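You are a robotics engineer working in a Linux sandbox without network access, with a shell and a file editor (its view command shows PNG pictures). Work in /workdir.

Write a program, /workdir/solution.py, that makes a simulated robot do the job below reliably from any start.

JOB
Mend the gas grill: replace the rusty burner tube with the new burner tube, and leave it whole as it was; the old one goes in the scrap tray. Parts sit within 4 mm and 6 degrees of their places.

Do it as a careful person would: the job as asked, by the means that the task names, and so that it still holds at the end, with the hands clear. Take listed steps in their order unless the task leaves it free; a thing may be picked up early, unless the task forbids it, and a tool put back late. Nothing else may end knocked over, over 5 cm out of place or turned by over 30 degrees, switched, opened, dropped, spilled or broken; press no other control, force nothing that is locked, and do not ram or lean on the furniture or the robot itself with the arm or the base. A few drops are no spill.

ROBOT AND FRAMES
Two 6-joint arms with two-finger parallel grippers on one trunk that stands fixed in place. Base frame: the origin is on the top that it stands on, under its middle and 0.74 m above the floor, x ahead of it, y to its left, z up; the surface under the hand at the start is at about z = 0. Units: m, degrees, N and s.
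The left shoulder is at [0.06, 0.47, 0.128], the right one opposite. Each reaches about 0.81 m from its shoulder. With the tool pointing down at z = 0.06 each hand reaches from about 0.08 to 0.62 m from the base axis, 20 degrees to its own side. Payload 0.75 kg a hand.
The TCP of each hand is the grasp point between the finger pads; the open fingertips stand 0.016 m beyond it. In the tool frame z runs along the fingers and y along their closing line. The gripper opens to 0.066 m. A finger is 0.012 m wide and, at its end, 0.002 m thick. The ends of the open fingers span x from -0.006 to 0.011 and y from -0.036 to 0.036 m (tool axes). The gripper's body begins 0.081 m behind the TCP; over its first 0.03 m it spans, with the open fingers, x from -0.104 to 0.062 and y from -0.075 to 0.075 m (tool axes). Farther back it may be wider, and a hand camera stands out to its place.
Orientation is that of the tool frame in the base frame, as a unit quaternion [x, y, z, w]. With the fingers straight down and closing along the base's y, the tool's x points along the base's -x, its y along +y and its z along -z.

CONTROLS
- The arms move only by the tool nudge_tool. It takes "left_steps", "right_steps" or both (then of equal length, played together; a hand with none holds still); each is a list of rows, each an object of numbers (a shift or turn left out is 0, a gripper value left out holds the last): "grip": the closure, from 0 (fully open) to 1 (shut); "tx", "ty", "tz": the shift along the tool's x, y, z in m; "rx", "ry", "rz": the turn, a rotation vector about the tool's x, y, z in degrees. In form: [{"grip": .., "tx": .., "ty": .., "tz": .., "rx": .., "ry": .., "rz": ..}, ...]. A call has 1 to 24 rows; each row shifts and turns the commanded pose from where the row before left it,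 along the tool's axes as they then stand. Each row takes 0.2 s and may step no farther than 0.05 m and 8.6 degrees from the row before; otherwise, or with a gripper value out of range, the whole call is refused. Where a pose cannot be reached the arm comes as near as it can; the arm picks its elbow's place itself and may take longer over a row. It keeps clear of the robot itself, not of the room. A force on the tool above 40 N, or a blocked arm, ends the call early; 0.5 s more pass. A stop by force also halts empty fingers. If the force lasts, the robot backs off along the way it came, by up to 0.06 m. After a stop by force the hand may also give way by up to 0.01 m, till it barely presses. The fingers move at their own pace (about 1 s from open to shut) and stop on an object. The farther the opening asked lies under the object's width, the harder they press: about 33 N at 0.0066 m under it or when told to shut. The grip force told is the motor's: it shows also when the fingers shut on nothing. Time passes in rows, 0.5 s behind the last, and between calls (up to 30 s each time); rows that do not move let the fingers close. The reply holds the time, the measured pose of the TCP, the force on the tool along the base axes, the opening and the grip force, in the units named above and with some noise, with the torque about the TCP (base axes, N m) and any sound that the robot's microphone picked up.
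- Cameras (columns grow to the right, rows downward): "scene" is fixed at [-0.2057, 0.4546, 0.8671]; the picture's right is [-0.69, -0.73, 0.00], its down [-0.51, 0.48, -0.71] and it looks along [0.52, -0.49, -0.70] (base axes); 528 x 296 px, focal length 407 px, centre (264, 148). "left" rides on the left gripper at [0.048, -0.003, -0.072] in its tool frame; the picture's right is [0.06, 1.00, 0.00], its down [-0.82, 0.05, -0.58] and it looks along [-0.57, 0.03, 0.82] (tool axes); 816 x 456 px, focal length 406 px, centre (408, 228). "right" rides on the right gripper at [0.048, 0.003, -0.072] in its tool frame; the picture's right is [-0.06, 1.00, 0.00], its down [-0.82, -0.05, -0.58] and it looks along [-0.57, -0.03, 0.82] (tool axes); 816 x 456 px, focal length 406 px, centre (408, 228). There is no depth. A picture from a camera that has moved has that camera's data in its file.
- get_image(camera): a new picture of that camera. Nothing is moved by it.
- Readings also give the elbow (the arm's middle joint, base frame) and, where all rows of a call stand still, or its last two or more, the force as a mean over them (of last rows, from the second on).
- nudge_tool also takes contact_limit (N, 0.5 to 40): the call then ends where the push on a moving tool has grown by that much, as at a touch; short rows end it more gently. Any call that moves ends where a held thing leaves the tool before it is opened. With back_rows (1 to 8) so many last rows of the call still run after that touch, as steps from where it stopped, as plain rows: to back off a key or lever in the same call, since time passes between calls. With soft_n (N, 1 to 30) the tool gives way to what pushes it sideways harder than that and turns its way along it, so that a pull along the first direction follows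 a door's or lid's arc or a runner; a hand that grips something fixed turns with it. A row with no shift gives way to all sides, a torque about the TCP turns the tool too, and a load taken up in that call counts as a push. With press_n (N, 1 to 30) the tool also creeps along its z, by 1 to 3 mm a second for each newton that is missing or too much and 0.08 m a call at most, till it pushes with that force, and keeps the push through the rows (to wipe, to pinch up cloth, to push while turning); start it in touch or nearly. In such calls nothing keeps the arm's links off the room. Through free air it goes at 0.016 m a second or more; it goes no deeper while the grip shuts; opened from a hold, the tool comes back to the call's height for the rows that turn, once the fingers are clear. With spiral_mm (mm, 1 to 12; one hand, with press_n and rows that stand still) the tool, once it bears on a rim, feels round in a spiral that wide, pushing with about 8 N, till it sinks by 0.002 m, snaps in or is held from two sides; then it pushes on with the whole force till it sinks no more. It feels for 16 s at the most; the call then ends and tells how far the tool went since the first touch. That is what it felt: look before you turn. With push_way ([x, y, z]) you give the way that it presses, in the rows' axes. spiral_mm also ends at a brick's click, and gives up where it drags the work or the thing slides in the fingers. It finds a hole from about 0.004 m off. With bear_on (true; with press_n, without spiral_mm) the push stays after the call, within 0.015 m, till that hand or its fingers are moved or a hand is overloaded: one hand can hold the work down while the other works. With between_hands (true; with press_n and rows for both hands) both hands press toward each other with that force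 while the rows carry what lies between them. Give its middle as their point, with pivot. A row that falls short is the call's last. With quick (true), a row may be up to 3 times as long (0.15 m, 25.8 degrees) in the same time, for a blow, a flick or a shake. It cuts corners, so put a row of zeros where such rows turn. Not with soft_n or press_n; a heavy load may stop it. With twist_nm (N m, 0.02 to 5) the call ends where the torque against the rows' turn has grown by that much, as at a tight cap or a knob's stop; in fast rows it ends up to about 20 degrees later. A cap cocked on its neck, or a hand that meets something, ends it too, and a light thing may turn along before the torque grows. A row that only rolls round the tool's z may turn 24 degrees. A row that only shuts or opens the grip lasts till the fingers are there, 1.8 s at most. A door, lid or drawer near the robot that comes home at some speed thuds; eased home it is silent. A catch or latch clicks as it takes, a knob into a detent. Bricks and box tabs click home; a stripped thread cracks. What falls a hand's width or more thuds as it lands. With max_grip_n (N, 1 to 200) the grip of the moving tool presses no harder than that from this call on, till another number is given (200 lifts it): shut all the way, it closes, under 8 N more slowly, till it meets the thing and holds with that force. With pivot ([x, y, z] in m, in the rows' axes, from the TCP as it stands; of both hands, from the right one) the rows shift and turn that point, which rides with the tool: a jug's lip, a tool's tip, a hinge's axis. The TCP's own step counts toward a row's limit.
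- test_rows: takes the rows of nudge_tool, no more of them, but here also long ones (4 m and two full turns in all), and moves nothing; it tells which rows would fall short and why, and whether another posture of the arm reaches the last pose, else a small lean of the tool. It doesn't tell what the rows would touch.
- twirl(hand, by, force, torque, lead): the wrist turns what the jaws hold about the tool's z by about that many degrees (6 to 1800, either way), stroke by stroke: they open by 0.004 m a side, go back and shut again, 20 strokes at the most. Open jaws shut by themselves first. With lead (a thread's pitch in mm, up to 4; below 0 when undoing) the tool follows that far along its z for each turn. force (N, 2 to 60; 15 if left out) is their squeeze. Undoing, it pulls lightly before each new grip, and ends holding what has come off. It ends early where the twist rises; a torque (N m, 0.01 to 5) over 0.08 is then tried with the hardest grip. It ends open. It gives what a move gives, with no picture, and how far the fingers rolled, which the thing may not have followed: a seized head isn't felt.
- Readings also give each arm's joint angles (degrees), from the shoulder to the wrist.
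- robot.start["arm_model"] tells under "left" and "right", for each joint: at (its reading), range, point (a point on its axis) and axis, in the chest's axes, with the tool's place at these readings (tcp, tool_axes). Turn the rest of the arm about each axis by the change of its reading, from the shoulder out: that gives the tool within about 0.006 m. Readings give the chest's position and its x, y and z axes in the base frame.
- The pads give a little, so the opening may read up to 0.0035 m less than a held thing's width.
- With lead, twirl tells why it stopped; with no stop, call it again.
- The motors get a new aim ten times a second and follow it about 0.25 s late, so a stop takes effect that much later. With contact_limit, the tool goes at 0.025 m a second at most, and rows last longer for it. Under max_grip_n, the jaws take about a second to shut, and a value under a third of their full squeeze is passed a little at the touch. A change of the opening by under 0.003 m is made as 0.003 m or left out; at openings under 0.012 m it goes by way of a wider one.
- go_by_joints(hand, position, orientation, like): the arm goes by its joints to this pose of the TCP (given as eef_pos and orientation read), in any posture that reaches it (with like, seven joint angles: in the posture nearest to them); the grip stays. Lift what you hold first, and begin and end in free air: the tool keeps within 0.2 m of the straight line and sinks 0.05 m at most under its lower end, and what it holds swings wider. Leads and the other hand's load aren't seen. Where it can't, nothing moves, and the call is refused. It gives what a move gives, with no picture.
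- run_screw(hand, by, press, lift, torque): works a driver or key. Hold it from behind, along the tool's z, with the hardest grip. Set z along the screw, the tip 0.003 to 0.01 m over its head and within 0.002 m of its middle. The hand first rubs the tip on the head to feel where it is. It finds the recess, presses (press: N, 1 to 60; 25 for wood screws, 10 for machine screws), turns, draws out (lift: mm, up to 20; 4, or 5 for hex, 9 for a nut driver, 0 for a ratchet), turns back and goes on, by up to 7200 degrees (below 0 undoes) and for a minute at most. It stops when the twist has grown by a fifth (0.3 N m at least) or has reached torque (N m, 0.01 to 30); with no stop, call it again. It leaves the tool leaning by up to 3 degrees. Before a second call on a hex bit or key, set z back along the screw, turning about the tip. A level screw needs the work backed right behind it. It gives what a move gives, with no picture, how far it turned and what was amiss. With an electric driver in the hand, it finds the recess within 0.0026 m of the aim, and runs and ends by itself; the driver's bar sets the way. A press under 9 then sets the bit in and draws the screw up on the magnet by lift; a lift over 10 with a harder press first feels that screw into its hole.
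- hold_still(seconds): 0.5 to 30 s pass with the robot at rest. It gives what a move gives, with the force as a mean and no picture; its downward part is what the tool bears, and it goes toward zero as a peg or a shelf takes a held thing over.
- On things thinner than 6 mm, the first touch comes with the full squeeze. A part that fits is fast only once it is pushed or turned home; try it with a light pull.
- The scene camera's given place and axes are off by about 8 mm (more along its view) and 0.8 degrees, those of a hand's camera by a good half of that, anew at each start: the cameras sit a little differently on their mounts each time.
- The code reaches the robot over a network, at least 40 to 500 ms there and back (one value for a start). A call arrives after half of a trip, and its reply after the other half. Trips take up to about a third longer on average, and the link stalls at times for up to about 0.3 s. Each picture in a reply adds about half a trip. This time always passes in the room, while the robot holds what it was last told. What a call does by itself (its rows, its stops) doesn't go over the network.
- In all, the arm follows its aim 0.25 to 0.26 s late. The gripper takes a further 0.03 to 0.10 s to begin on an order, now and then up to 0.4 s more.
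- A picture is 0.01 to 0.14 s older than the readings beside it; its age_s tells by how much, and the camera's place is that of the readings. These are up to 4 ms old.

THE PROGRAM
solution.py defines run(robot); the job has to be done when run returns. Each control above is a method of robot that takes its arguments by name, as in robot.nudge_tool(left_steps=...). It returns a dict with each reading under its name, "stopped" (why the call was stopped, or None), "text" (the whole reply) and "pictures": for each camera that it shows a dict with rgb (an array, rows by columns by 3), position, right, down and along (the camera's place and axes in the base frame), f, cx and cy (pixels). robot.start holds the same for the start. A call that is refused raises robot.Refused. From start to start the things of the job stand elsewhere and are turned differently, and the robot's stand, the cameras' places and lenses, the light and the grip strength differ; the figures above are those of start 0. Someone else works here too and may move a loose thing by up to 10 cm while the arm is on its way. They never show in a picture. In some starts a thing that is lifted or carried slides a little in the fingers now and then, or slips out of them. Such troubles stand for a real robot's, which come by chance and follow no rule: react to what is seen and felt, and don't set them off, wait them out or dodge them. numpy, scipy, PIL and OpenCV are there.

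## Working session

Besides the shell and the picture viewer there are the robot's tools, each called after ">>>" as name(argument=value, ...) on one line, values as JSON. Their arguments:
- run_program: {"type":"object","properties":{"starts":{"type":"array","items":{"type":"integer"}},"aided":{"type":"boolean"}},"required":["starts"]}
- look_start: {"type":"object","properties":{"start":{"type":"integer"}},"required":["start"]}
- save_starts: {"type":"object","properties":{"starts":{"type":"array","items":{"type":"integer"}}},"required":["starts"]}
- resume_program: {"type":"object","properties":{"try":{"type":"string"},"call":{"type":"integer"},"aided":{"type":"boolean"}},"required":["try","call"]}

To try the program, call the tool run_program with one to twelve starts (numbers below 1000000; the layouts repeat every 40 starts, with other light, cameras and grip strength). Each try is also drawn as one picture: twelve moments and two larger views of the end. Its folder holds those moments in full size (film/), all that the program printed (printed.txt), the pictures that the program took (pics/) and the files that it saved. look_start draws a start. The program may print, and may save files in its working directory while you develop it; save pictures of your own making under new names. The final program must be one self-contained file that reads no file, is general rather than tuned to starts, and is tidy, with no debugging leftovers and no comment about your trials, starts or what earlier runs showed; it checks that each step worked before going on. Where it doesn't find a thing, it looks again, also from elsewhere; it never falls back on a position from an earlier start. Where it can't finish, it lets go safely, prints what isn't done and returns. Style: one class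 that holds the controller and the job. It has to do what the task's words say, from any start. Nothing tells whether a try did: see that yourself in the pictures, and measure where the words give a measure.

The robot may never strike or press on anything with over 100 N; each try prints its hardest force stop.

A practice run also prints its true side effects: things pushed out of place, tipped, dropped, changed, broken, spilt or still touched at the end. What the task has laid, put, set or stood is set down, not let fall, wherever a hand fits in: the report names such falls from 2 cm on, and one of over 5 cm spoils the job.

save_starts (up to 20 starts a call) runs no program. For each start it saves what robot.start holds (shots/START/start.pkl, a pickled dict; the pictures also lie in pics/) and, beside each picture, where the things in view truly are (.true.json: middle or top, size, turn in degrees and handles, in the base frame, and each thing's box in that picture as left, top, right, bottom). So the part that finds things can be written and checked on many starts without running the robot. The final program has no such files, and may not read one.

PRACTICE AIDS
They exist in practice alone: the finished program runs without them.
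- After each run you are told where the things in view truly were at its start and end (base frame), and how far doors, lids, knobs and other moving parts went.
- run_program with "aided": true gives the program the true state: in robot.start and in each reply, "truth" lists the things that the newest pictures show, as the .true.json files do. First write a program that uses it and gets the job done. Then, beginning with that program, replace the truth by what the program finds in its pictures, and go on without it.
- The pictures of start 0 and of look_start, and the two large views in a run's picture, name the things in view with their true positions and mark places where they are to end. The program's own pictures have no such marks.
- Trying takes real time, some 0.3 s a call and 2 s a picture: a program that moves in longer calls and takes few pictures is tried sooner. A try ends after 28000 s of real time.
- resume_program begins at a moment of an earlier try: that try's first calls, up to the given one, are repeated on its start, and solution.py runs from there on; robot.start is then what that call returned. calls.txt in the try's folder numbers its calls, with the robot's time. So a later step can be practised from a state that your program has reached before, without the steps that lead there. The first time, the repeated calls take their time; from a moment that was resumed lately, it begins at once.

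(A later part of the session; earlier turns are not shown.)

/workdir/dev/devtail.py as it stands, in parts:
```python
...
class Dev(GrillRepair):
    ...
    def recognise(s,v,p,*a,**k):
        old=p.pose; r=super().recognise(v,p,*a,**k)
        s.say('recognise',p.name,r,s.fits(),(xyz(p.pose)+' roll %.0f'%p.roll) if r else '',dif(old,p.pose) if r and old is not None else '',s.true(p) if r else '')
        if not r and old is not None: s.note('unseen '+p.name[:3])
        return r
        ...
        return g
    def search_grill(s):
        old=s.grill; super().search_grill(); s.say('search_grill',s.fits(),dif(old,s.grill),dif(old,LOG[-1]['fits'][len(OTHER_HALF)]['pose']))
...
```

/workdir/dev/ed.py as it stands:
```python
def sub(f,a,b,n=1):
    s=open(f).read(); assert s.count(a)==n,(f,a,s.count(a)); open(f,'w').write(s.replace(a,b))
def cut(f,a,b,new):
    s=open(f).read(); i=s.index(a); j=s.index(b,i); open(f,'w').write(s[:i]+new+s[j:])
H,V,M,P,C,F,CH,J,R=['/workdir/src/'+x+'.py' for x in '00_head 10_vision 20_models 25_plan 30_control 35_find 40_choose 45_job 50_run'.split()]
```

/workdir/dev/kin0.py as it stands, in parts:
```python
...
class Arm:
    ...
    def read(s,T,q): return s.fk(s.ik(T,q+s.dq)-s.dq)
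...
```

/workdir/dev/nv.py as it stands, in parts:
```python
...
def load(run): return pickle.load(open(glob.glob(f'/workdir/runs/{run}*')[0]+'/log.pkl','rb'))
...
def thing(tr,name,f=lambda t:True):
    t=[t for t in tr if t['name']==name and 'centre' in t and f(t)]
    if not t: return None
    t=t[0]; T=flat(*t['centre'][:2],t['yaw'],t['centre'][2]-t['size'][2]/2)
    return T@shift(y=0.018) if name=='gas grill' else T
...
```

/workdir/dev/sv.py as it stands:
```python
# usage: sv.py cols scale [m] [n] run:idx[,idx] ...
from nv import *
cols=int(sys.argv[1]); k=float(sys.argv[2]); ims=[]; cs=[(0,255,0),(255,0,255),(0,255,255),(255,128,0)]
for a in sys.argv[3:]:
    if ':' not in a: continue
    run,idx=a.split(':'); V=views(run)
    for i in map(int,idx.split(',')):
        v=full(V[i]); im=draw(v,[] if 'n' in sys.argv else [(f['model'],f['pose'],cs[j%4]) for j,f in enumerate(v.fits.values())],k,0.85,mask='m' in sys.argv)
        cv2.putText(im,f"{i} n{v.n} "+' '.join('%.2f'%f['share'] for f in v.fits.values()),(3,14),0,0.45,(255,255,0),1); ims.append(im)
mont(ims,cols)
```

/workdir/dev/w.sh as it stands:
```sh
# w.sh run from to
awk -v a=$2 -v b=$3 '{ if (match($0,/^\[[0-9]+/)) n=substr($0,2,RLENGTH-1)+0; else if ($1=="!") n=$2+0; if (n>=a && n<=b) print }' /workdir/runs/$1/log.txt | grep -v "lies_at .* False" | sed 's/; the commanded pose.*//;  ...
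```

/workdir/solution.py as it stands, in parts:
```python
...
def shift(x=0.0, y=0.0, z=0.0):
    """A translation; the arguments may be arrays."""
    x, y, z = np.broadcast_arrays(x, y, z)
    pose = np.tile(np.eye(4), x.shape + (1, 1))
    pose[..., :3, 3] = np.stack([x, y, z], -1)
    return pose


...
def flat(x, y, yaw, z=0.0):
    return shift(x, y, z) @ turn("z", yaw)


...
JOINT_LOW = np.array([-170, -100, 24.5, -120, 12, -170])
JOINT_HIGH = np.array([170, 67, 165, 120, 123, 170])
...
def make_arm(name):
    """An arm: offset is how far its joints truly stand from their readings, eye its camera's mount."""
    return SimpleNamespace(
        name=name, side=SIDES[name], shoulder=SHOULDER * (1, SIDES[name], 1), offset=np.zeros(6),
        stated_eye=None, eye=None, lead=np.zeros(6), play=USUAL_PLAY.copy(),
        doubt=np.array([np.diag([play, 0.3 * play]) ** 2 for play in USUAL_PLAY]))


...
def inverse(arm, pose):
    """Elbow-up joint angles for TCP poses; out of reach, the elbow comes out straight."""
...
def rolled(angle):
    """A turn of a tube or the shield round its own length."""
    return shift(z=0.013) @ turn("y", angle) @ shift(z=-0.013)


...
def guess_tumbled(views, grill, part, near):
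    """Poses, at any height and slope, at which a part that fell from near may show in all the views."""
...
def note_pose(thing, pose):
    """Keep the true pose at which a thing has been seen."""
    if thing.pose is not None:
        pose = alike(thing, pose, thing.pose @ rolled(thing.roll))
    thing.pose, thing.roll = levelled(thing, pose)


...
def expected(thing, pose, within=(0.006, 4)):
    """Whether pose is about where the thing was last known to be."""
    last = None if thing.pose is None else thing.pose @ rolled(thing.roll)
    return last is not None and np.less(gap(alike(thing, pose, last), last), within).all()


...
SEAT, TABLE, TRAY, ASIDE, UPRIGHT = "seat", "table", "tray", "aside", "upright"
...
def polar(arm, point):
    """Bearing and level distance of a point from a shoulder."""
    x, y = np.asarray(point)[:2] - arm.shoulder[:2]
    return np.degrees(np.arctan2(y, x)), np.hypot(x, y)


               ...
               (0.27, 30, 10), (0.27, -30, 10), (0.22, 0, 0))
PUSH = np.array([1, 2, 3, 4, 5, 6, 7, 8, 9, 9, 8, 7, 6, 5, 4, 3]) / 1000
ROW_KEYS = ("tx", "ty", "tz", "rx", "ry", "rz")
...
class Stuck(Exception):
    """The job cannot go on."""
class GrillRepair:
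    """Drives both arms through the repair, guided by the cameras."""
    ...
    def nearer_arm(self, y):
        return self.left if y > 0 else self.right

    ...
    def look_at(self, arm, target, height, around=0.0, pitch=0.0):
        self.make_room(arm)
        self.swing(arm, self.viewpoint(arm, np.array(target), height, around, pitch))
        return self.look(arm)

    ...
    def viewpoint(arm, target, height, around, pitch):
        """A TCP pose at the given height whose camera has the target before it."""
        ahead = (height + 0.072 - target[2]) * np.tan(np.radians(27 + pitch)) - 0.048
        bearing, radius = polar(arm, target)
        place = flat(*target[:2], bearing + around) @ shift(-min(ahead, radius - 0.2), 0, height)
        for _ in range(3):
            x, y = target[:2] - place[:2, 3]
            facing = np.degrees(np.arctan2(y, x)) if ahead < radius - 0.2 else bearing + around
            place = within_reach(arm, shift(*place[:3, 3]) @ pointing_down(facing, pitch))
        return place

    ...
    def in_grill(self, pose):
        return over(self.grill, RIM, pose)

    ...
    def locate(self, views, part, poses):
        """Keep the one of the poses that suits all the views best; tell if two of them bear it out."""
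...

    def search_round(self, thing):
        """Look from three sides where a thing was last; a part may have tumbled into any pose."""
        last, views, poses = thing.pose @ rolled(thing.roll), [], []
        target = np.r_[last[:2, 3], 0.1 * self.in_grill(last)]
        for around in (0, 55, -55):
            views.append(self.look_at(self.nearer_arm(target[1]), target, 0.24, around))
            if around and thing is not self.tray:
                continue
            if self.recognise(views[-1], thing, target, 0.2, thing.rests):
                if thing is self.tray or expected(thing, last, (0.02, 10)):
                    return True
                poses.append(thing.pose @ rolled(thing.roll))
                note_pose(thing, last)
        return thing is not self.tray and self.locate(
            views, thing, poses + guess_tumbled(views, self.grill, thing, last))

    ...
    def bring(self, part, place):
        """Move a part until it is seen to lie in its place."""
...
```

>>> run_program(starts=[185,186,187,188,189,190,191,192,193,194,195,196], aided=true)

```text
start 185: the program ran to its end; ended at 766 s after 380 calls; force stops 0; side effects: none; picture: runs/048_start185/film.png
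truly, at the start (base frame, m): gas grill middle [0.373, 0.132, 0.064], turned -90.0 degrees; burner tube middle [0.395, 0.216, 0.058], turned -90.0 degrees; heat shield middle [0.391, 0.216, 0.088], turned -90.0 degrees; grill grate middle [0.391, 0.216, 0.116], turned -90.0 degrees; burner tube middle [0.394, -0.148, 0.013], turned 75.0 degrees; heat shield middle [0.391, 0.048, 0.088], turned -90.0 degrees; grill grate middle [0.391, 0.048, 0.116], turned -90.0 degrees; rusty burner tube middle [0.395, 0.048, 0.058], turned -90.0 degrees; scrap tray top [0.35, -0.285, 0.004], turned -90.0 degrees; scrap tray middle [0.35, -0.285, 0.014], turned -90.0 degrees
truly, at the end (base frame, m): gas grill middle [0.373, 0.132, 0.064], turned -90.0 degrees; grill grate middle [0.391, 0.216, 0.116], turned -90.0 degrees; burner tube middle [0.394, 0.048, 0.058], turned -90.0 degrees; heat shield middle [0.391, 0.046, 0.088], turned -90.0 degrees; grill grate middle [0.391, 0.047, 0.116], turned -90.0 degrees; rusty burner tube middle [0.345, -0.281, 0.017], turned 90.0 degrees; scrap tray top [0.35, -0.285, 0.004], turned -90.0 degrees; scrap tray middle [0.35, -0.285, 0.014], turned -90.0 degrees; leaflet middle [0.652, -0.352, 0.133], turned -93.0 degrees
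DONE calls 380 views 85 t 765.5 real 872 cpu 80 | 371:slide2

start 186: the program ran to its end; ended at 776 s after 295 calls; force stops 0; side effects: none; picture: runs/048_start186/film.png
truly, at the start (base frame, m): gas grill middle [0.347, 0.231, 0.064], turned -104.0 degrees; burner tube middle [0.389, 0.307, 0.058], turned -104.0 degrees; heat shield middle [0.385, 0.308, 0.088], turned -104.0 degrees; grill grate middle [0.385, 0.308, 0.116], turned -104.0 degrees; burner tube middle [0.376, -0.075, 0.013], turned 101.0 degrees; heat shield middle [0.344, 0.145, 0.088], turned -104.0 degrees; grill grate middle [0.344, 0.145, 0.116], turned -104.0 degrees; rusty burner tube middle [0.348, 0.144, 0.058], turned -104.0 degrees; scrap tray top [0.35, -0.285, 0.004], turned -90.0 degrees; scrap tray middle [0.35, -0.285, 0.014], turned -90.0 degrees
truly, at the end (base frame, m): gas grill middle [0.347, 0.231, 0.064], turned -104.0 degrees; burner tube middle [0.389, 0.307, 0.058], turned -104.0 degrees; heat shield middle [0.385, 0.308, 0.088], turned -104.0 degrees; grill grate middle [0.385, 0.308, 0.116], turned -104.0 degrees; burner tube middle [0.349, 0.144, 0.058], turned -104.0 degrees; heat shield middle [0.171, -0.073, 0.013], turned 165.0 degrees; grill grate middle [0.392, 0.576, 0.009], turned 91.0 degrees; rusty burner tube middle [0.057, 0.211, 0.013], turned -27.0 degrees; scrap tray top [0.35, -0.285, 0.004], turned -90.0 degrees; scrap tray middle [0.35, -0.285, 0.014], turned -90.0 degrees; leaflet middle [0.639, -0.346, 0.133], turned -100.0 degrees
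FAIL Stuck('the rusty tube is nowhere to be seen') calls 295 views 68 t 775.5 real 927 cpu 209 | !252:stopped in row 18 (left , 258:unseen rus, 265:loc rus NO, 270:unseen rus, 273:unseen rus, 276:unseen rus, 279:unseen rus, 284:unseen rus, 287:unseen rus, 290:unseen rus, 293:unseen rus

start 187: the program ran to its end; ended at 769 s after 359 calls; force stops 0; side effects: none; picture: runs/048_start187/film.png
truly, at the start (base frame, m): gas grill middle [0.347, 0.185, 0.064], turned -115.0 degrees; burner tube middle [0.403, 0.252, 0.058], turned -115.0 degrees; heat shield middle [0.4, 0.253, 0.088], turned -115.0 degrees; grill grate middle [0.4, 0.253, 0.116], turned -115.0 degrees; burner tube middle [0.43, -0.118, 0.013], turned -98.0 degrees; heat shield middle [0.328, 0.101, 0.088], turned -115.0 degrees; grill grate middle [0.328, 0.101, 0.116], turned -115.0 degrees; rusty burner tube middle [0.331, 0.1, 0.058], turned -115.0 degrees; scrap tray top [0.35, -0.285, 0.004], turned -90.0 degrees; scrap tray middle [0.35, -0.285, 0.014], turned -90.0 degrees
truly, at the end (base frame, m): gas grill middle [0.347, 0.185, 0.064], turned -115.0 degrees; burner tube middle [0.403, 0.252, 0.058], turned -115.0 degrees; heat shield middle [0.4, 0.253, 0.088], turned -115.0 degrees; grill grate middle [0.4, 0.253, 0.116], turned -115.0 degrees; burner tube middle [0.333, 0.1, 0.058], turned -115.0 degrees; heat shield middle [0.329, 0.102, 0.088], turned -115.0 degrees; grill grate middle [0.329, 0.1, 0.116], turned -115.0 degrees; rusty burner tube middle [0.349, -0.281, 0.017], turned 89.0 degrees; scrap tray top [0.35, -0.285, 0.004], turned -90.0 degrees; scrap tray middle [0.35, -0.285, 0.014], turned -90.0 degrees
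DONE calls 359 views 80 t 768.9 real 850 cpu 65 | 314:moved gra, 350:slide2

start 188: the program ran to its end; ended at 665 s after 309 calls; force stops 0; side effects: none; picture: runs/048_start188/film.png
truly, at the start (base frame, m): gas grill middle [0.305, 0.126, 0.064], turned -85.0 degrees; burner tube middle [0.319, 0.212, 0.058], turned -85.0 degrees; heat shield middle [0.315, 0.211, 0.088], turned -85.0 degrees; grill grate middle [0.315, 0.211, 0.116], turned -85.0 degrees; burner tube middle [0.443, -0.235, 0.013], turned 116.0 degrees; heat shield middle [0.331, 0.044, 0.088], turned -85.0 degrees; grill grate middle [0.331, 0.044, 0.116], turned -85.0 degrees; rusty burner tube middle [0.335, 0.044, 0.058], turned -85.0 degrees; scrap tray top [0.35, -0.385, 0.004], turned -90.0 degrees; scrap tray middle [0.35, -0.385, 0.014], turned -90.0 degrees; leaflet middle [0.695, -0.29, 0.133], turned -91.0 degrees
truly, at the end (base frame, m): gas grill middle [0.305, 0.126, 0.064], turned -85.0 degrees; burner tube middle [0.319, 0.212, 0.058], turned -85.0 degrees; heat shield middle [0.315, 0.211, 0.088], turned -85.0 degrees; grill grate middle [0.315, 0.211, 0.116], turned -85.0 degrees; burner tube middle [0.334, 0.043, 0.058], turned -85.0 degrees; heat shield middle [0.332, 0.044, 0.088], turned -85.0 degrees; grill grate middle [0.331, 0.044, 0.116], turned -85.0 degrees; rusty burner tube middle [0.352, -0.376, 0.017], turned -89.0 degrees; scrap tray top [0.35, -0.385, 0.004], turned -90.0 degrees; scrap tray middle [0.35, -0.385, 0.014], turned -90.0 degrees
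DONE calls 309 views 66 t 665.0 real 779 cpu 44 | 220:moved hea, 300:slide1

start 189: the program ran to its end; ended at 690 s after 328 calls; force stops 0; side effects: none; picture: runs/048_start189/film.png
truly, at the start (base frame, m): gas grill middle [0.354, -0.04, 0.064], turned -110.0 degrees; burner tube middle [0.404, 0.031, 0.058], turned -110.0 degrees; heat shield middle [0.4, 0.033, 0.088], turned -110.0 degrees; grill grate middle [0.4, 0.033, 0.116], turned -110.0 degrees; burner tube middle [0.371, -0.363, 0.013], turned -101.0 degrees; heat shield middle [0.342, -0.125, 0.088], turned -110.0 degrees; grill grate middle [0.342, -0.125, 0.116], turned -110.0 degrees; rusty burner tube middle [0.346, -0.126, 0.058], turned -110.0 degrees; scrap tray top [0.35, -0.485, 0.004], turned -90.0 degrees; scrap tray middle [0.35, -0.485, 0.014], turned -90.0 degrees; leaflet middle [0.64, -0.54, 0.133], turned -88.0 degrees
truly, at the end (base frame, m): gas grill middle [0.354, -0.04, 0.064], turned -110.0 degrees; burner tube middle [0.404, 0.031, 0.058], turned -110.0 degrees; heat shield middle [0.4, 0.033, 0.088], turned -110.0 degrees; grill grate middle [0.4, 0.033, 0.116], turned -110.0 degrees; burner tube middle [0.347, -0.126, 0.058], turned -110.0 degrees; heat shield middle [0.343, -0.124, 0.088], turned -110.0 degrees; grill grate middle [0.342, -0.126, 0.116], turned -110.0 degrees; rusty burner tube middle [0.349, -0.49, 0.017], turned 88.0 degrees; scrap tray top [0.35, -0.485, 0.004], turned -90.0 degrees; scrap tray middle [0.35, -0.485, 0.014], turned -90.0 degrees; leaflet middle [0.664, -0.544, 0.133], turned -94.0 degrees
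DONE calls 328 views 77 t 689.8 real 814 cpu 71 | !139:stopped in row 8 (right , 171:retreat rus, 319:slide1

start 190: the program ran to its end; ended at 600 s after 292 calls; force stops 0; side effects: none; picture: runs/048_start190/film.png
truly, at the start (base frame, m): gas grill middle [0.38, 0.138, 0.064], turned -124.0 degrees; burner tube middle [0.445, 0.195, 0.058], turned -124.0 degrees; heat shield middle [0.442, 0.197, 0.088], turned -124.0 degrees; grill grate middle [0.442, 0.197, 0.116], turned -124.0 degrees; burner tube middle [0.181, -0.244, 0.013], turned -104.0 degrees; heat shield middle [0.348, 0.058, 0.088], turned -124.0 degrees; grill grate middle [0.348, 0.058, 0.116], turned -124.0 degrees; rusty burner tube middle [0.351, 0.056, 0.058], turned -124.0 degrees; scrap tray top [0.35, -0.385, 0.004], turned -90.0 degrees; scrap tray middle [0.35, -0.385, 0.014], turned -90.0 degrees
truly, at the end (base frame, m): gas grill middle [0.38, 0.138, 0.064], turned -124.0 degrees; burner tube middle [0.445, 0.195, 0.058], turned -124.0 degrees; heat shield middle [0.442, 0.197, 0.088], turned -124.0 degrees; grill grate middle [0.442, 0.197, 0.116], turned -124.0 degrees; burner tube middle [0.351, 0.057, 0.058], turned -124.0 degrees; heat shield middle [0.349, 0.058, 0.088], turned -124.0 degrees; grill grate middle [0.35, 0.057, 0.116], turned -124.0 degrees; rusty burner tube middle [0.349, -0.383, 0.017], turned 90.0 degrees; scrap tray top [0.35, -0.385, 0.004], turned -90.0 degrees; scrap tray middle [0.35, -0.385, 0.014], turned -90.0 degrees; leaflet middle [0.65, -0.428, 0.133], turned -86.0 degrees
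DONE calls 292 views 66 t 599.9 real 708 cpu 45 | 168:moved new, 283:slide2

start 191: the program ran to its end; ended at 631 s after 324 calls; force stops 0; side effects: none; picture: runs/048_start191/film.png
truly, at the start (base frame, m): gas grill middle [0.361, 0.198, 0.064], turned -81.0 degrees; burner tube middle [0.37, 0.284, 0.058], turned -81.0 degrees; heat shield middle [0.366, 0.283, 0.088], turned -81.0 degrees; grill grate middle [0.366, 0.283, 0.116], turned -81.0 degrees; burner tube middle [0.3, -0.111, 0.013], turned -101.0 degrees; heat shield middle [0.391, 0.117, 0.088], turned -81.0 degrees; grill grate middle [0.391, 0.117, 0.116], turned -81.0 degrees; rusty burner tube middle [0.395, 0.118, 0.058], turned -81.0 degrees; scrap tray middle [0.25, -0.285, 0.014], turned -90.0 degrees; leaflet middle [0.565, -0.278, 0.133], turned -94.0 degrees
truly, at the end (base frame, m): gas grill middle [0.361, 0.198, 0.064], turned -81.0 degrees; heat shield middle [0.366, 0.283, 0.088], turned -81.0 degrees; grill grate middle [0.366, 0.283, 0.116], turned -81.0 degrees; burner tube middle [0.396, 0.117, 0.058], turned -81.0 degrees; heat shield middle [0.392, 0.119, 0.088], turned -81.0 degrees; grill grate middle [0.393, 0.118, 0.116], turned -82.0 degrees; rusty burner tube middle [0.244, -0.282, 0.017], turned -90.0 degrees; scrap tray middle [0.25, -0.285, 0.014], turned -90.0 degrees; leaflet middle [0.565, -0.278, 0.133], turned -94.0 degrees
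DONE calls 324 views 70 t 631.2 real 746 cpu 49 | 315:slide1

start 192: the program ran to its end; ended at 660 s after 349 calls; force stops 0; side effects: none; picture: runs/048_start192/film.png
truly, at the start (base frame, m): gas grill middle [0.348, 0.244, 0.064], turned -115.0 degrees; burner tube middle [0.404, 0.311, 0.058], turned -115.0 degrees; heat shield middle [0.4, 0.312, 0.088], turned -115.0 degrees; grill grate middle [0.4, 0.312, 0.116], turned -115.0 degrees; burner tube middle [0.195, -0.123, 0.013], turned -87.0 degrees; heat shield middle [0.33, 0.16, 0.088], turned -115.0 degrees; grill grate middle [0.33, 0.16, 0.116], turned -115.0 degrees; rusty burner tube middle [0.333, 0.158, 0.058], turned -115.0 degrees; scrap tray top [0.3, -0.235, 0.004], turned -90.0 degrees; scrap tray middle [0.3, -0.235, 0.014], turned -90.0 degrees; leaflet middle [0.573, -0.229, 0.133], turned -91.0 degrees
truly, at the end (base frame, m): gas grill middle [0.348, 0.244, 0.064], turned -115.0 degrees; burner tube middle [0.404, 0.311, 0.058], turned -115.0 degrees; heat shield middle [0.4, 0.312, 0.088], turned -115.0 degrees; grill grate middle [0.4, 0.312, 0.116], turned -115.0 degrees; burner tube middle [0.334, 0.157, 0.058], turned -115.0 degrees; heat shield middle [0.331, 0.158, 0.088], turned -115.0 degrees; grill grate middle [0.33, 0.161, 0.116], turned -115.0 degrees; rusty burner tube middle [0.298, -0.232, 0.017], turned -90.0 degrees; scrap tray top [0.3, -0.235, 0.004], turned -90.0 degrees; scrap tray middle [0.3, -0.235, 0.014], turned -90.0 degrees; leaflet middle [0.573, -0.229, 0.133], turned -91.0 degrees
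DONE calls 349 views 76 t 660.3 real 780 cpu 65 | !105:stopped in row 13 (left , 340:slide2

start 193: the program ran to its end; ended at 811 s after 352 calls; force stops 0; side effects: none; picture: runs/048_start193/film.png
truly, at the start (base frame, m): gas grill middle [0.27, 0.074, 0.064], turned -99.0 degrees; burner tube middle [0.306, 0.154, 0.058], turned -99.0 degrees; heat shield middle [0.302, 0.154, 0.088], turned -99.0 degrees; grill grate middle [0.302, 0.154, 0.116], turned -99.0 degrees; burner tube middle [0.396, -0.21, 0.013], turned -88.0 degrees; heat shield middle [0.275, -0.011, 0.088], turned -99.0 degrees; grill grate middle [0.275, -0.011, 0.116], turned -99.0 degrees; rusty burner tube middle [0.279, -0.012, 0.058], turned -99.0 degrees; scrap tray top [0.316, -0.356, 0.004], turned 79.0 degrees; scrap tray middle [0.316, -0.356, 0.014], turned 79.0 degrees
truly, at the end (base frame, m): gas grill middle [0.27, 0.074, 0.064], turned -99.0 degrees; burner tube middle [0.306, 0.154, 0.058], turned -99.0 degrees; heat shield middle [0.302, 0.154, 0.088], turned -99.0 degrees; grill grate middle [0.302, 0.154, 0.116], turned -99.0 degrees; burner tube middle [0.279, -0.011, 0.058], turned -99.0 degrees; heat shield middle [0.275, -0.011, 0.088], turned -99.0 degrees; grill grate middle [0.273, -0.012, 0.116], turned -99.0 degrees; rusty burner tube middle [0.316, -0.356, 0.017], turned -101.0 degrees; scrap tray top [0.316, -0.356, 0.004], turned 79.0 degrees; scrap tray middle [0.316, -0.356, 0.014], turned 79.0 degrees; leaflet middle [0.624, -0.464, 0.133], turned -93.0 degrees
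DONE calls 352 views 75 t 810.8 real 881 cpu 70 | 253:moved gra, !275:stopped in row 6 (left h, 288:loc gra, 301:drag gra, 343:slide1

start 194: the program ran to its end; ended at 591 s after 316 calls; force stops 0; side effects: none; picture: runs/048_start194/film.png
truly, at the start (base frame, m): gas grill middle [0.36, 0.226, 0.064], turned -120.0 degrees; burner tube middle [0.421, 0.288, 0.058], turned -120.0 degrees; heat shield middle [0.417, 0.29, 0.088], turned -120.0 degrees; grill grate middle [0.417, 0.29, 0.116], turned -120.0 degrees; burner tube middle [0.195, -0.079, 0.013], turned 99.0 degrees; heat shield middle [0.333, 0.145, 0.088], turned -120.0 degrees; grill grate middle [0.333, 0.145, 0.116], turned -120.0 degrees; rusty burner tube middle [0.336, 0.143, 0.058], turned -120.0 degrees; scrap tray top [0.27, -0.255, 0.004], turned 73.0 degrees; scrap tray middle [0.27, -0.255, 0.014], turned 73.0 degrees
truly, at the end (base frame, m): gas grill middle [0.36, 0.226, 0.064], turned -120.0 degrees; burner tube middle [0.421, 0.288, 0.058], turned -120.0 degrees; heat shield middle [0.417, 0.29, 0.088], turned -120.0 degrees; grill grate middle [0.417, 0.29, 0.116], turned -120.0 degrees; burner tube middle [0.337, 0.143, 0.058], turned -120.0 degrees; heat shield middle [0.335, 0.143, 0.088], turned -120.0 degrees; grill grate middle [0.332, 0.145, 0.116], turned -120.0 degrees; rusty burner tube middle [0.274, -0.253, 0.017], turned -108.0 degrees; scrap tray top [0.27, -0.255, 0.004], turned 73.0 degrees; scrap tray middle [0.27, -0.255, 0.014], turned 73.0 degrees; leaflet middle [0.618, -0.317, 0.133], turned -87.0 degrees
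DONE calls 316 views 72 t 591.4 real 724 cpu 59 | 307:slide2

start 195: the program ran to its end; ended at 599 s after 293 calls; force stops 0; side effects: none; picture: runs/048_start195/film.png
truly, at the start (base frame, m): gas grill middle [0.299, 0.097, 0.064], turned -132.0 degrees; burner tube middle [0.371, 0.145, 0.058], turned -132.0 degrees; heat shield middle [0.368, 0.148, 0.088], turned -132.0 degrees; grill grate middle [0.368, 0.148, 0.116], turned -132.0 degrees; burner tube middle [0.299, -0.298, 0.013], turned -89.0 degrees; heat shield middle [0.257, 0.023, 0.088], turned -132.0 degrees; grill grate middle [0.257, 0.023, 0.116], turned -132.0 degrees; rusty burner tube middle [0.26, 0.02, 0.058], turned -132.0 degrees; scrap tray top [0.35, -0.485, 0.004], turned -90.0 degrees; scrap tray middle [0.35, -0.485, 0.014], turned -90.0 degrees
truly, at the end (base frame, m): gas grill middle [0.299, 0.097, 0.064], turned -132.0 degrees; burner tube middle [0.371, 0.145, 0.058], turned -132.0 degrees; heat shield middle [0.368, 0.148, 0.088], turned -132.0 degrees; grill grate middle [0.368, 0.148, 0.116], turned -132.0 degrees; burner tube middle [0.259, 0.021, 0.058], turned -132.0 degrees; heat shield middle [0.259, 0.023, 0.088], turned -132.0 degrees; grill grate middle [0.258, 0.022, 0.116], turned -132.0 degrees; rusty burner tube middle [0.355, -0.482, 0.017], turned 91.0 degrees; scrap tray top [0.35, -0.485, 0.004], turned -90.0 degrees; scrap tray middle [0.35, -0.485, 0.014], turned -90.0 degrees; leaflet middle [0.674, -0.472, 0.133], turned -99.0 degrees
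DONE calls 293 views 65 t 599.0 real 689 cpu 42 | 284:slide2

start 196: the program ran to its end; ended at 684 s after 327 calls; force stops 0; side effects: none; picture: runs/048_start196/film.png
truly, at the start (base frame, m): gas grill middle [0.303, 0.017, 0.064], turned -135.0 degrees; burner tube middle [0.378, 0.061, 0.058], turned -135.0 degrees; heat shield middle [0.375, 0.064, 0.088], turned -135.0 degrees; grill grate middle [0.375, 0.064, 0.116], turned -135.0 degrees; burner tube middle [0.338, -0.34, 0.013], turned -88.0 degrees; heat shield middle [0.257, -0.055, 0.088], turned -135.0 degrees; grill grate middle [0.257, -0.055, 0.116], turned -135.0 degrees; rusty burner tube middle [0.26, -0.058, 0.058], turned -135.0 degrees; scrap tray top [0.35, -0.435, 0.004], turned -90.0 degrees; scrap tray middle [0.35, -0.435, 0.014], turned -90.0 degrees; leaflet middle [0.646, -0.523, 0.133], turned -89.0 degrees
truly, at the end (base frame, m): gas grill middle [0.303, 0.017, 0.064], turned -135.0 degrees; burner tube middle [0.378, 0.061, 0.058], turned -135.0 degrees; heat shield middle [0.375, 0.064, 0.088], turned -135.0 degrees; grill grate middle [0.375, 0.064, 0.116], turned -135.0 degrees; burner tube middle [0.259, -0.059, 0.058], turned -135.0 degrees; heat shield middle [0.256, -0.054, 0.088], turned -135.0 degrees; grill grate middle [0.255, -0.056, 0.116], turned -135.0 degrees; rusty burner tube middle [0.351, -0.436, 0.017], turned 90.0 degrees; scrap tray top [0.35, -0.435, 0.004], turned -90.0 degrees; scrap tray middle [0.35, -0.435, 0.014], turned -90.0 degrees; leaflet middle [0.646, -0.523, 0.133], turned -89.0 degrees
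DONE calls 327 views 73 t 683.7 real 845 cpu 68 | !259:stopped in row 15 (left , 272:loc gra, 282:drag gra, 318:slide1
```

```bash
cd /workdir; bash dev/w.sh 048_start186 235 272 210 | grep -v settle | head -30; cd dev; python sv.py 3 0.6 048_start186:55,56,57,58,59,66
```

```text
[237 v53] recognise new tube True 0.71/116 (0.356 0.143 0.045 yaw -104 tilt 0.4) roll 0 [ 0.2 -0.5 0. -0.8 4.6 0.2] TRUE err [ 6.7 -1.1 0.4] yaw -0 tilt 0
[237 v53] lies_at new tube seat True [ 0.2 0.6 0.5 -0.4 -0. 0.3]
[237 v53] PLAN rusty tube tray -> table left 6.5 (+90 p28 r0 y0) (0.270 -0.100 0.000 yaw 150 tilt 0.0)
[241 v54] recognise rusty tube True 0.91/87 (0.103 0.214 0.001 yaw 165 tilt 0.7) roll 0 [-0.8 0.6 -1.3 -0. 0.6 -0.3] TRUE err [6.8 1.3 0.5] yaw -0 tilt 0
[244 v55] recognise rusty tube True 0.93/154 (0.103 0.216 0.001 yaw 165 tilt 0.5) roll 0 [ 0.1 -1.7 0.7 0.1 -0.2 0.4] TRUE err [7.3 3. 1.3] yaw -0 tilt 0
[249 v55] grip True 0.93/154 op 0.0210
[250 v56] in hand 0.85/139 op 0.0210 slide [ 0.6 -1.5 -1.3 -0.3 -0.6 0. ] skew 0.0 at (0.101 0.217 0.001 yaw 165 tilt 0.7) F [ 0.2 -0.2 3.9] TRUE err [7.5 2.4 1. ] yaw -0 tilt 0
 ! 252 nudge_tool stopped in row 18 (left hand): the held thing left the tool
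[253 v56] touch miss(grill axes) [-0.6 0.7 -0.1] [ 0.1 0.1 -0.1] F [-0.7 0.4 -0.1]
[258 v57] recognise rusty tube False 0.70/118 
[265 v59] locate rusty tube False 
[270 v60] recognise rusty tube False 0.46/56 
```

View /workdir/dev/a.png

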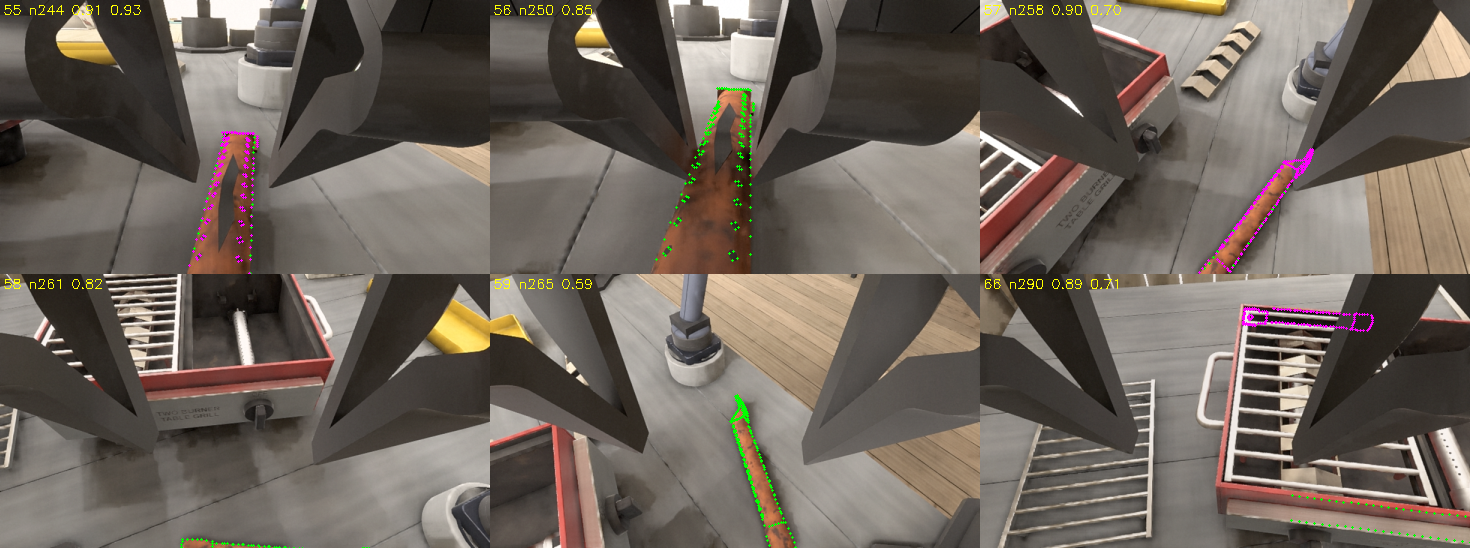

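```bash
cd /workdir; cat > /tmp/e.py <<'E'
exec(open('/workdir/dev/ed.py').read())
sub(C,'''        ahead = (height + 0.072 - target[2]) * np.tan(np.radians(27 + pitch)) - 0.048
        bearing, radius = polar(arm, target)
''','''        (bearing, radius), drop = polar(arm, target), height + 0.072 - target[2]
        pitch = np.clip(np.degrees(np.arctan2(radius - 0.16, drop)) - 27, -12, pitch)
        ahead = drop * np.tan(np.radians(27 + pitch)) - 0.048
''')
cut(F,'    def search_round(','    def search_grill(','''    def search_round(self, thing, height, sides):
        """Look from those sides where a thing was last; a part may have tumbled into any pose."""
        last, views, poses = thing.pose @ rolled(thing.roll), [], []
        target = np.r_[last[:2, 3], 0.1 * self.in_grill(last)]
        for around in sides:
            views.append(self.look_at(self.nearer_arm(target[1]), target, height, around))
            if len(views) > 1 and thing is not self.tray:
                continue
            if self.recognise(views[-1], thing, target, 0.2, thing.rests):
                if thing is self.tray or expected(thing, last, (0.02, 10)):
                    return True
                poses.append(thing.pose @ rolled(thing.roll))
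                note_pose(thing, last)
        return thing is not self.tray and self.locate(
            views, thing, poses + guess_tumbled(views, self.grill, thing, last))

    def search(self, thing):
        """Look for a thing round where it was last, and then all over the table."""
        spots, rolls = [(x, side * y) for x, y in TABLE_VIEWS for side in (-1, 1)], None
        if thing.pose is not None:
            if any(self.search_round(thing, height, sides) for height, sides in SEARCH_VIEWS):
                return
            spots, rolls = sorted(spots, key=lambda spot: norm(spot - thing.pose[:2, 3])), thing.rests
        for x, y in spots:
            target = np.array([x, y, 0.1 * self.in_grill(shift(x, y))])
            if self.recognise(self.look_at(self.nearer_arm(y), target, 0.24), thing, target, 0.2, rolls):
                return
        raise Stuck(f"the {thing.name} is nowhere to be seen")

''')
sub(C,'''PUSH = np''','''SEARCH_VIEWS = ((0.24, (0, 55, -55)), (0.3, (15, 80, -25, -70)))
TABLE_VIEWS = ((0.4, 0.15), (0.2, 0.15), (0.4, 0.38), (0.28, 0.3), (0.06, 0.2), (0.35, 0.58), (0.55, 0.25))
PUSH = np''')
E
python /tmp/e.py
cat > dev/x9.py <<'E'

class Exp(Dev):
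    """Practice only: resumes an earlier try from its saved state."""
    def __init__(s,robot):
        st=dict(robot.hold_still(seconds=0.5)); st['pictures']={c:robot.get_image(camera=c)['pictures'][c] for c in ('left','right')}
        robot.start=st; super().__init__(robot)
    def mend(s):
        S=_pk.load(open('/workdir/runs/%s/state.pkl'%TRY,'rb'))
        for arm,old in zip(s.arms,S['arms']): arm.offset,arm.eye,arm.play=old.offset,old.eye,old.play
        s.grill,s.bare=S['grill'],S['bare']; s.tray.pose=S['tray']; s.tray.seen=True
        for p,pose in zip(s.parts,POSES): p.pose=s.grill@p.seat if pose is None else flat(*pose); p.seen=True; p.untouched=pose is None
        s.todo=[(getattr(s,n),pl) for n,pl in TODO]; s.todo[0][0].seen=False
        for p,pl in s.todo: s.bring(p,pl)
E
cat src/*.py dev/devtail.py dev/x9.py > solution.py; cat >> solution.py <<'E'
TRY='048_start186'; POSES=[(0.392,0.576,91),(0.171,-0.073,165),(0.101,0.217,165),None]; TODO=[('old',TRAY)]
E
python - <<'E'
from solution import *
a=make_arm('left')
for t in [(0.1,0.217,0),(0.06,0.2,0),(0.28,0.3,0),(0.35,0.58,0),(0.55,0.25,0),(0.2,0.15,0),(0.3,0.05,0.1)]:
  for h,sides in SEARCH_VIEWS:
    for ar in sides:
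        T=GrillRepair.viewpoint(a,np.array(t),h,ar,0); q=inverse(a,T)
        cam=T@shift(0.048,0,-0.072); p=(inv(cam)@np.r_[t,1])[:3]
        print(t,h,ar,T[:3,3]*1e3,q.round(),'bad' if ((q<JOINT_LOW)|(q>JOINT_HIGH)).any() else '', 'ang %.0f %.0f'%(np.degrees(np.arctan2(-p[0],p[2])),np.degrees(np.arctan2(p[1],p[2]))))
E
sed -n 250,258p runs/048_start186/calls.txt
```

```text
(0.1, 0.217, 0) 0.24 0 [133.4 273.4 240. ] [ 76. -24. 112.  -7.  99. -42.]  ang 27 -1
(0.1, 0.217, 0) 0.24 55 [136.4 253.8 240. ] [ 76. -20. 108.  -6.  99. -37.]  ang 24 -4
(0.1, 0.217, 0) 0.24 -55 [147.7 253.5 240. ] [ 76. -22. 110.  -9.  95. -67.]  ang 26 -0
(0.1, 0.217, 0) 0.3 15 [135.4 276.1 300. ] [ 76. -21.  98.  -8. 112. -40.]  ang 27 -2
(0.1, 0.217, 0) 0.3 80 [ 93.1 226.9 300. ] [ 76. -15.  93.   9. 111.  45.]  ang 18 -1
(0.1, 0.217, 0) 0.3 -25 [143.4 273.2 300. ] [ 76. -22.  99. -10. 110. -53.]  ang 27 -0
(0.1, 0.217, 0) 0.3 -70 [159.4 245.3 300. ] [ 76. -19.  97. -12. 104. -82.]  ang 26 -0
(0.06, 0.2, 0) 0.24 0 [133.7 272.8 240. ] [ 76. -26. 113.  -7.  97. -60.]  ang 32 -0
(0.06, 0.2, 0) 0.24 55 [142.4 249.  240. ] [ 76. -22. 110.  -7.  94. -73.]  ang 30 -0
(0.06, 0.2, 0) 0.24 -55 [144.8 241.9 240. ] [ 76. -21. 109.  -7.  93. -78.]  ang 30 -0
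(0.06, 0.2, 0) 0.3 15 [143.3 273.7 300. ] [ 76. -23. 100. -10. 108. -65.]  ang 31 -0
(0.06, 0.2, 0) 0.3 80 [159.7 226.6 300. ] [ 76. -17.  95. -11. 102. -92.]  ang 30 -0
(0.06, 0.2, 0) 0.3 -25 [146.7 266.  300. ] [ 76. -22.  99. -10. 107. -70.]  ang 31 -0
(0.06, 0.2, 0) 0.3 -70 [159.3 228.3 300. ] [ 76. -17.  95. -11. 103. -91.]  ang 30 -0
(0.28, 0.3, 0) 0.24 0 [224.6 342.8 240. ] [ 38. -24. 112.   0.  99.  -0.]  ang 25 -0
(0.28, 0.3, 0) 0.24 55 [213.1 279.2 240. ] [ 47. -20. 108.   6.  94.  64.]  ang 25 0
(0.28, 0.3, 0) 0.24 -55 [283.3 370.  240. ] [ 29. -20. 108.  -6.  94. -64.]  ang 25 -0
(0.28, 0.3, 0) 0.3 15 [215.4 327.  300. ] [ 40. -21.  98.   3. 112.  18.]  ang 25 -0
(0.28, 0.3, 0) 0.3 80 [228.2 252.9 300. ] [ 45. -15.  92.  10. 103.  90.]  ang 25 0
(0.28, 0.3, 0) 0.3 -25 [247.9 362.2 300. ] [ 34. -20.  97.  -5. 111. -30.]  ang 25 0
(0.28, 0.3, 0) 0.3 -70 [301.3 366.7 300. ] [ 30. -16.  94.  -9. 104. -80.]  ang 25 -0
(0.35, 0.58, 0) 0.24 0 [254.5 543.8 240. ] [-21. -28. 114.   0.  95.   0.]  ang 27 -0
(0.35, 0.58, 0) 0.24 55 [324.9 481.  240. ] [ -3. -18. 106.   1.  92.  73.]  ang 27 0
(0.35, 0.58, 0) 0.24 -55 [265.5 637.5 240. ] [-38. -18. 106.  -1.  92. -73.]  ang 27 -0
(0.35, 0.58, 0) 0.3 15 [267.1 520.3 300. ] [-15. -23.  99.   2. 109.  21.]  ang 26 -0
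(0.35, 0.58, 0) 0.3 80 [369.1 479.6 300. ] [ -5.  -9.  86.   5. 102.  97.]  ang 26 0
(0.35, 0.58, 0) 0.3 -25 [248.1 587.5 300. ] [-29. -22.  98.  -3. 108. -35.]  ang 26 0
(0.35, 0.58, 0) 0.3 -70 [283.3 657.4 300. ] [-37. -11.  89.  -5. 103. -87.]  ang 26 -0
(0.55, 0.25, 0) 0.24 0 [448.8 295.5 240. ] [24. 14. 70.  0. 97. -0.]  ang 27 0
(0.55, 0.25, 0) 0.24 55 [454.7 193.1 240. ] [ 35.  27.  48.  -0. 104.  66.]  ang 27 0
(0.55, 0.25, 0) 0.24 -55 [529.2 359.  240. ] [ 13.  27.  48.   0. 104. -66.]  ang 27 0
(0.55, 0.25, 0) 0.3 15 [410.3 272.6 300. ] [ 29.  11.  62.  -0. 107.  20.]  ang 27 0
(0.55, 0.25, 0) 0.3 80 [422.8 172.  300. ] [ 39.  32.  28.  -0. 120.  71.]  ang 28 0
(0.55, 0.25, 0) 0.3 -25 [457.5 357.1 300. ] [ 16.  14.  58.   0. 108. -33.]  ang 27 0
(0.55, 0.25, 0) 0.3 -70 [523.8 396.9 300. ] [  9.  32.  28.   0. 120. -71.]  ang 28 0
(0.2, 0.15, 0) 0.24 0 [155.5 251.7 240. ] [ 66. -23. 110.   0.  92.  -0.]  ang 27 0
(0.2, 0.15, 0) 0.24 55 [134.  179.5 240. ] [ 76. -11. 100.  -0.  91.  52.]  ang 21 0
(0.2, 0.15, 0) 0.24 -55 [257.8 244.7 240. ] [ 49. -11. 100.   0.  91. -73.]  ang 27 0
(0.2, 0.15, 0) 0.3 15 [113.3 260.7 300. ] [ 76. -25. 101.   0. 105.  24.]  ang 27 -0
(0.2, 0.15, 0) 0.3 80 [147.2 127.6 300. ] [ 76.   0.  76.   0. 104.  99.]  ang 16 0
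(0.2, 0.15, 0) 0.3 -25 [203.4 291.2 300. ] [ 51. -23.  99.  -0. 104. -40.]  ang 27 0
(0.2, 0.15, 0) 0.3 -70 [302.3 247.5 300. ] [ 43.  -4.  81.  -0. 103. -94.]  ang 27 0
(0.3, 0.05, 0.1) 0.24 0 [270.2 102.1 240. ] [60. 13. 71.  0. 96. -0.]  ang 27 0
(0.3, 0.05, 0.1) 0.24 55 [240.2  55.5 240. ] [66. 19. 61. -0. 99. 61.]  ang 27 0
(0.3, 0.05, 0.1) 0.24 -55 [325.6 104.3 240. ] [ 54.  19.  61.   0.  99. -61.]  ang 27 0
(0.3, 0.05, 0.1) 0.3 15 [236.2 114.3 300. ] [ 64.  10.  63.  -0. 107.  18.]  ang 27 0
(0.3, 0.05, 0.1) 0.3 80 [212.5  26.  300. ] [ 71.  32.  28.  -0. 120.  86.]  ang 27 0
(0.3, 0.05, 0.1) 0.3 -25 [292.5 140.3 300. ] [ 55.  11.  61.   0. 107. -30.]  ang 27 0
(0.3, 0.05, 0.1) 0.3 -70 [358.5 119.1 300. ] [ 50.  28.  36.   0. 117. -81.]  ang 27 0
250 532.3 s get_image
251 533.9 s hold_still
252 538.0 s nudge_tool
253 539.3 s nudge_tool
254 540.7 s nudge_tool
255 543.2 s nudge_tool
256 544.5 s nudge_tool
257 548.3 s nudge_tool
258 548.5 s get_image
```

>>> resume_program(try="048_start186", call=256, aided=true)

```text
start 186: the program ran to its end; ended at 783 s after 91 calls; force stops 0; side effects: none; picture: runs/049_start186/film.png
truly, at the start (base frame, m): gas grill middle [0.347, 0.231, 0.064], turned -104.0 degrees; burner tube middle [0.389, 0.307, 0.058], turned -104.0 degrees; heat shield middle [0.385, 0.308, 0.088], turned -104.0 degrees; grill grate middle [0.385, 0.308, 0.116], turned -104.0 degrees; burner tube middle [0.376, -0.075, 0.013], turned 101.0 degrees; heat shield middle [0.344, 0.145, 0.088], turned -104.0 degrees; grill grate middle [0.344, 0.145, 0.116], turned -104.0 degrees; rusty burner tube middle [0.348, 0.144, 0.058], turned -104.0 degrees; scrap tray top [0.35, -0.285, 0.004], turned -90.0 degrees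; scrap tray middle [0.35, -0.285, 0.014], turned -90.0 degrees
truly, at the end (base frame, m): gas grill middle [0.347, 0.231, 0.064], turned -104.0 degrees; burner tube middle [0.389, 0.307, 0.058], turned -104.0 degrees; heat shield middle [0.385, 0.308, 0.088], turned -104.0 degrees; grill grate middle [0.385, 0.308, 0.116], turned -104.0 degrees; burner tube middle [0.349, 0.144, 0.058], turned -104.0 degrees; heat shield middle [0.171, -0.073, 0.013], turned 165.0 degrees; grill grate middle [0.392, 0.576, 0.009], turned 91.0 degrees; rusty burner tube middle [0.35, -0.282, 0.017], turned 87.0 degrees; scrap tray top [0.35, -0.285, 0.004], turned -90.0 degrees; scrap tray middle [0.35, -0.285, 0.014], turned -90.0 degrees; leaflet middle [0.639, -0.346, 0.133], turned -100.0 degrees
DONE calls 91 views 21 t 783.1 real 263 cpu 60 | 11:loc rus, 17:unseen rus
```

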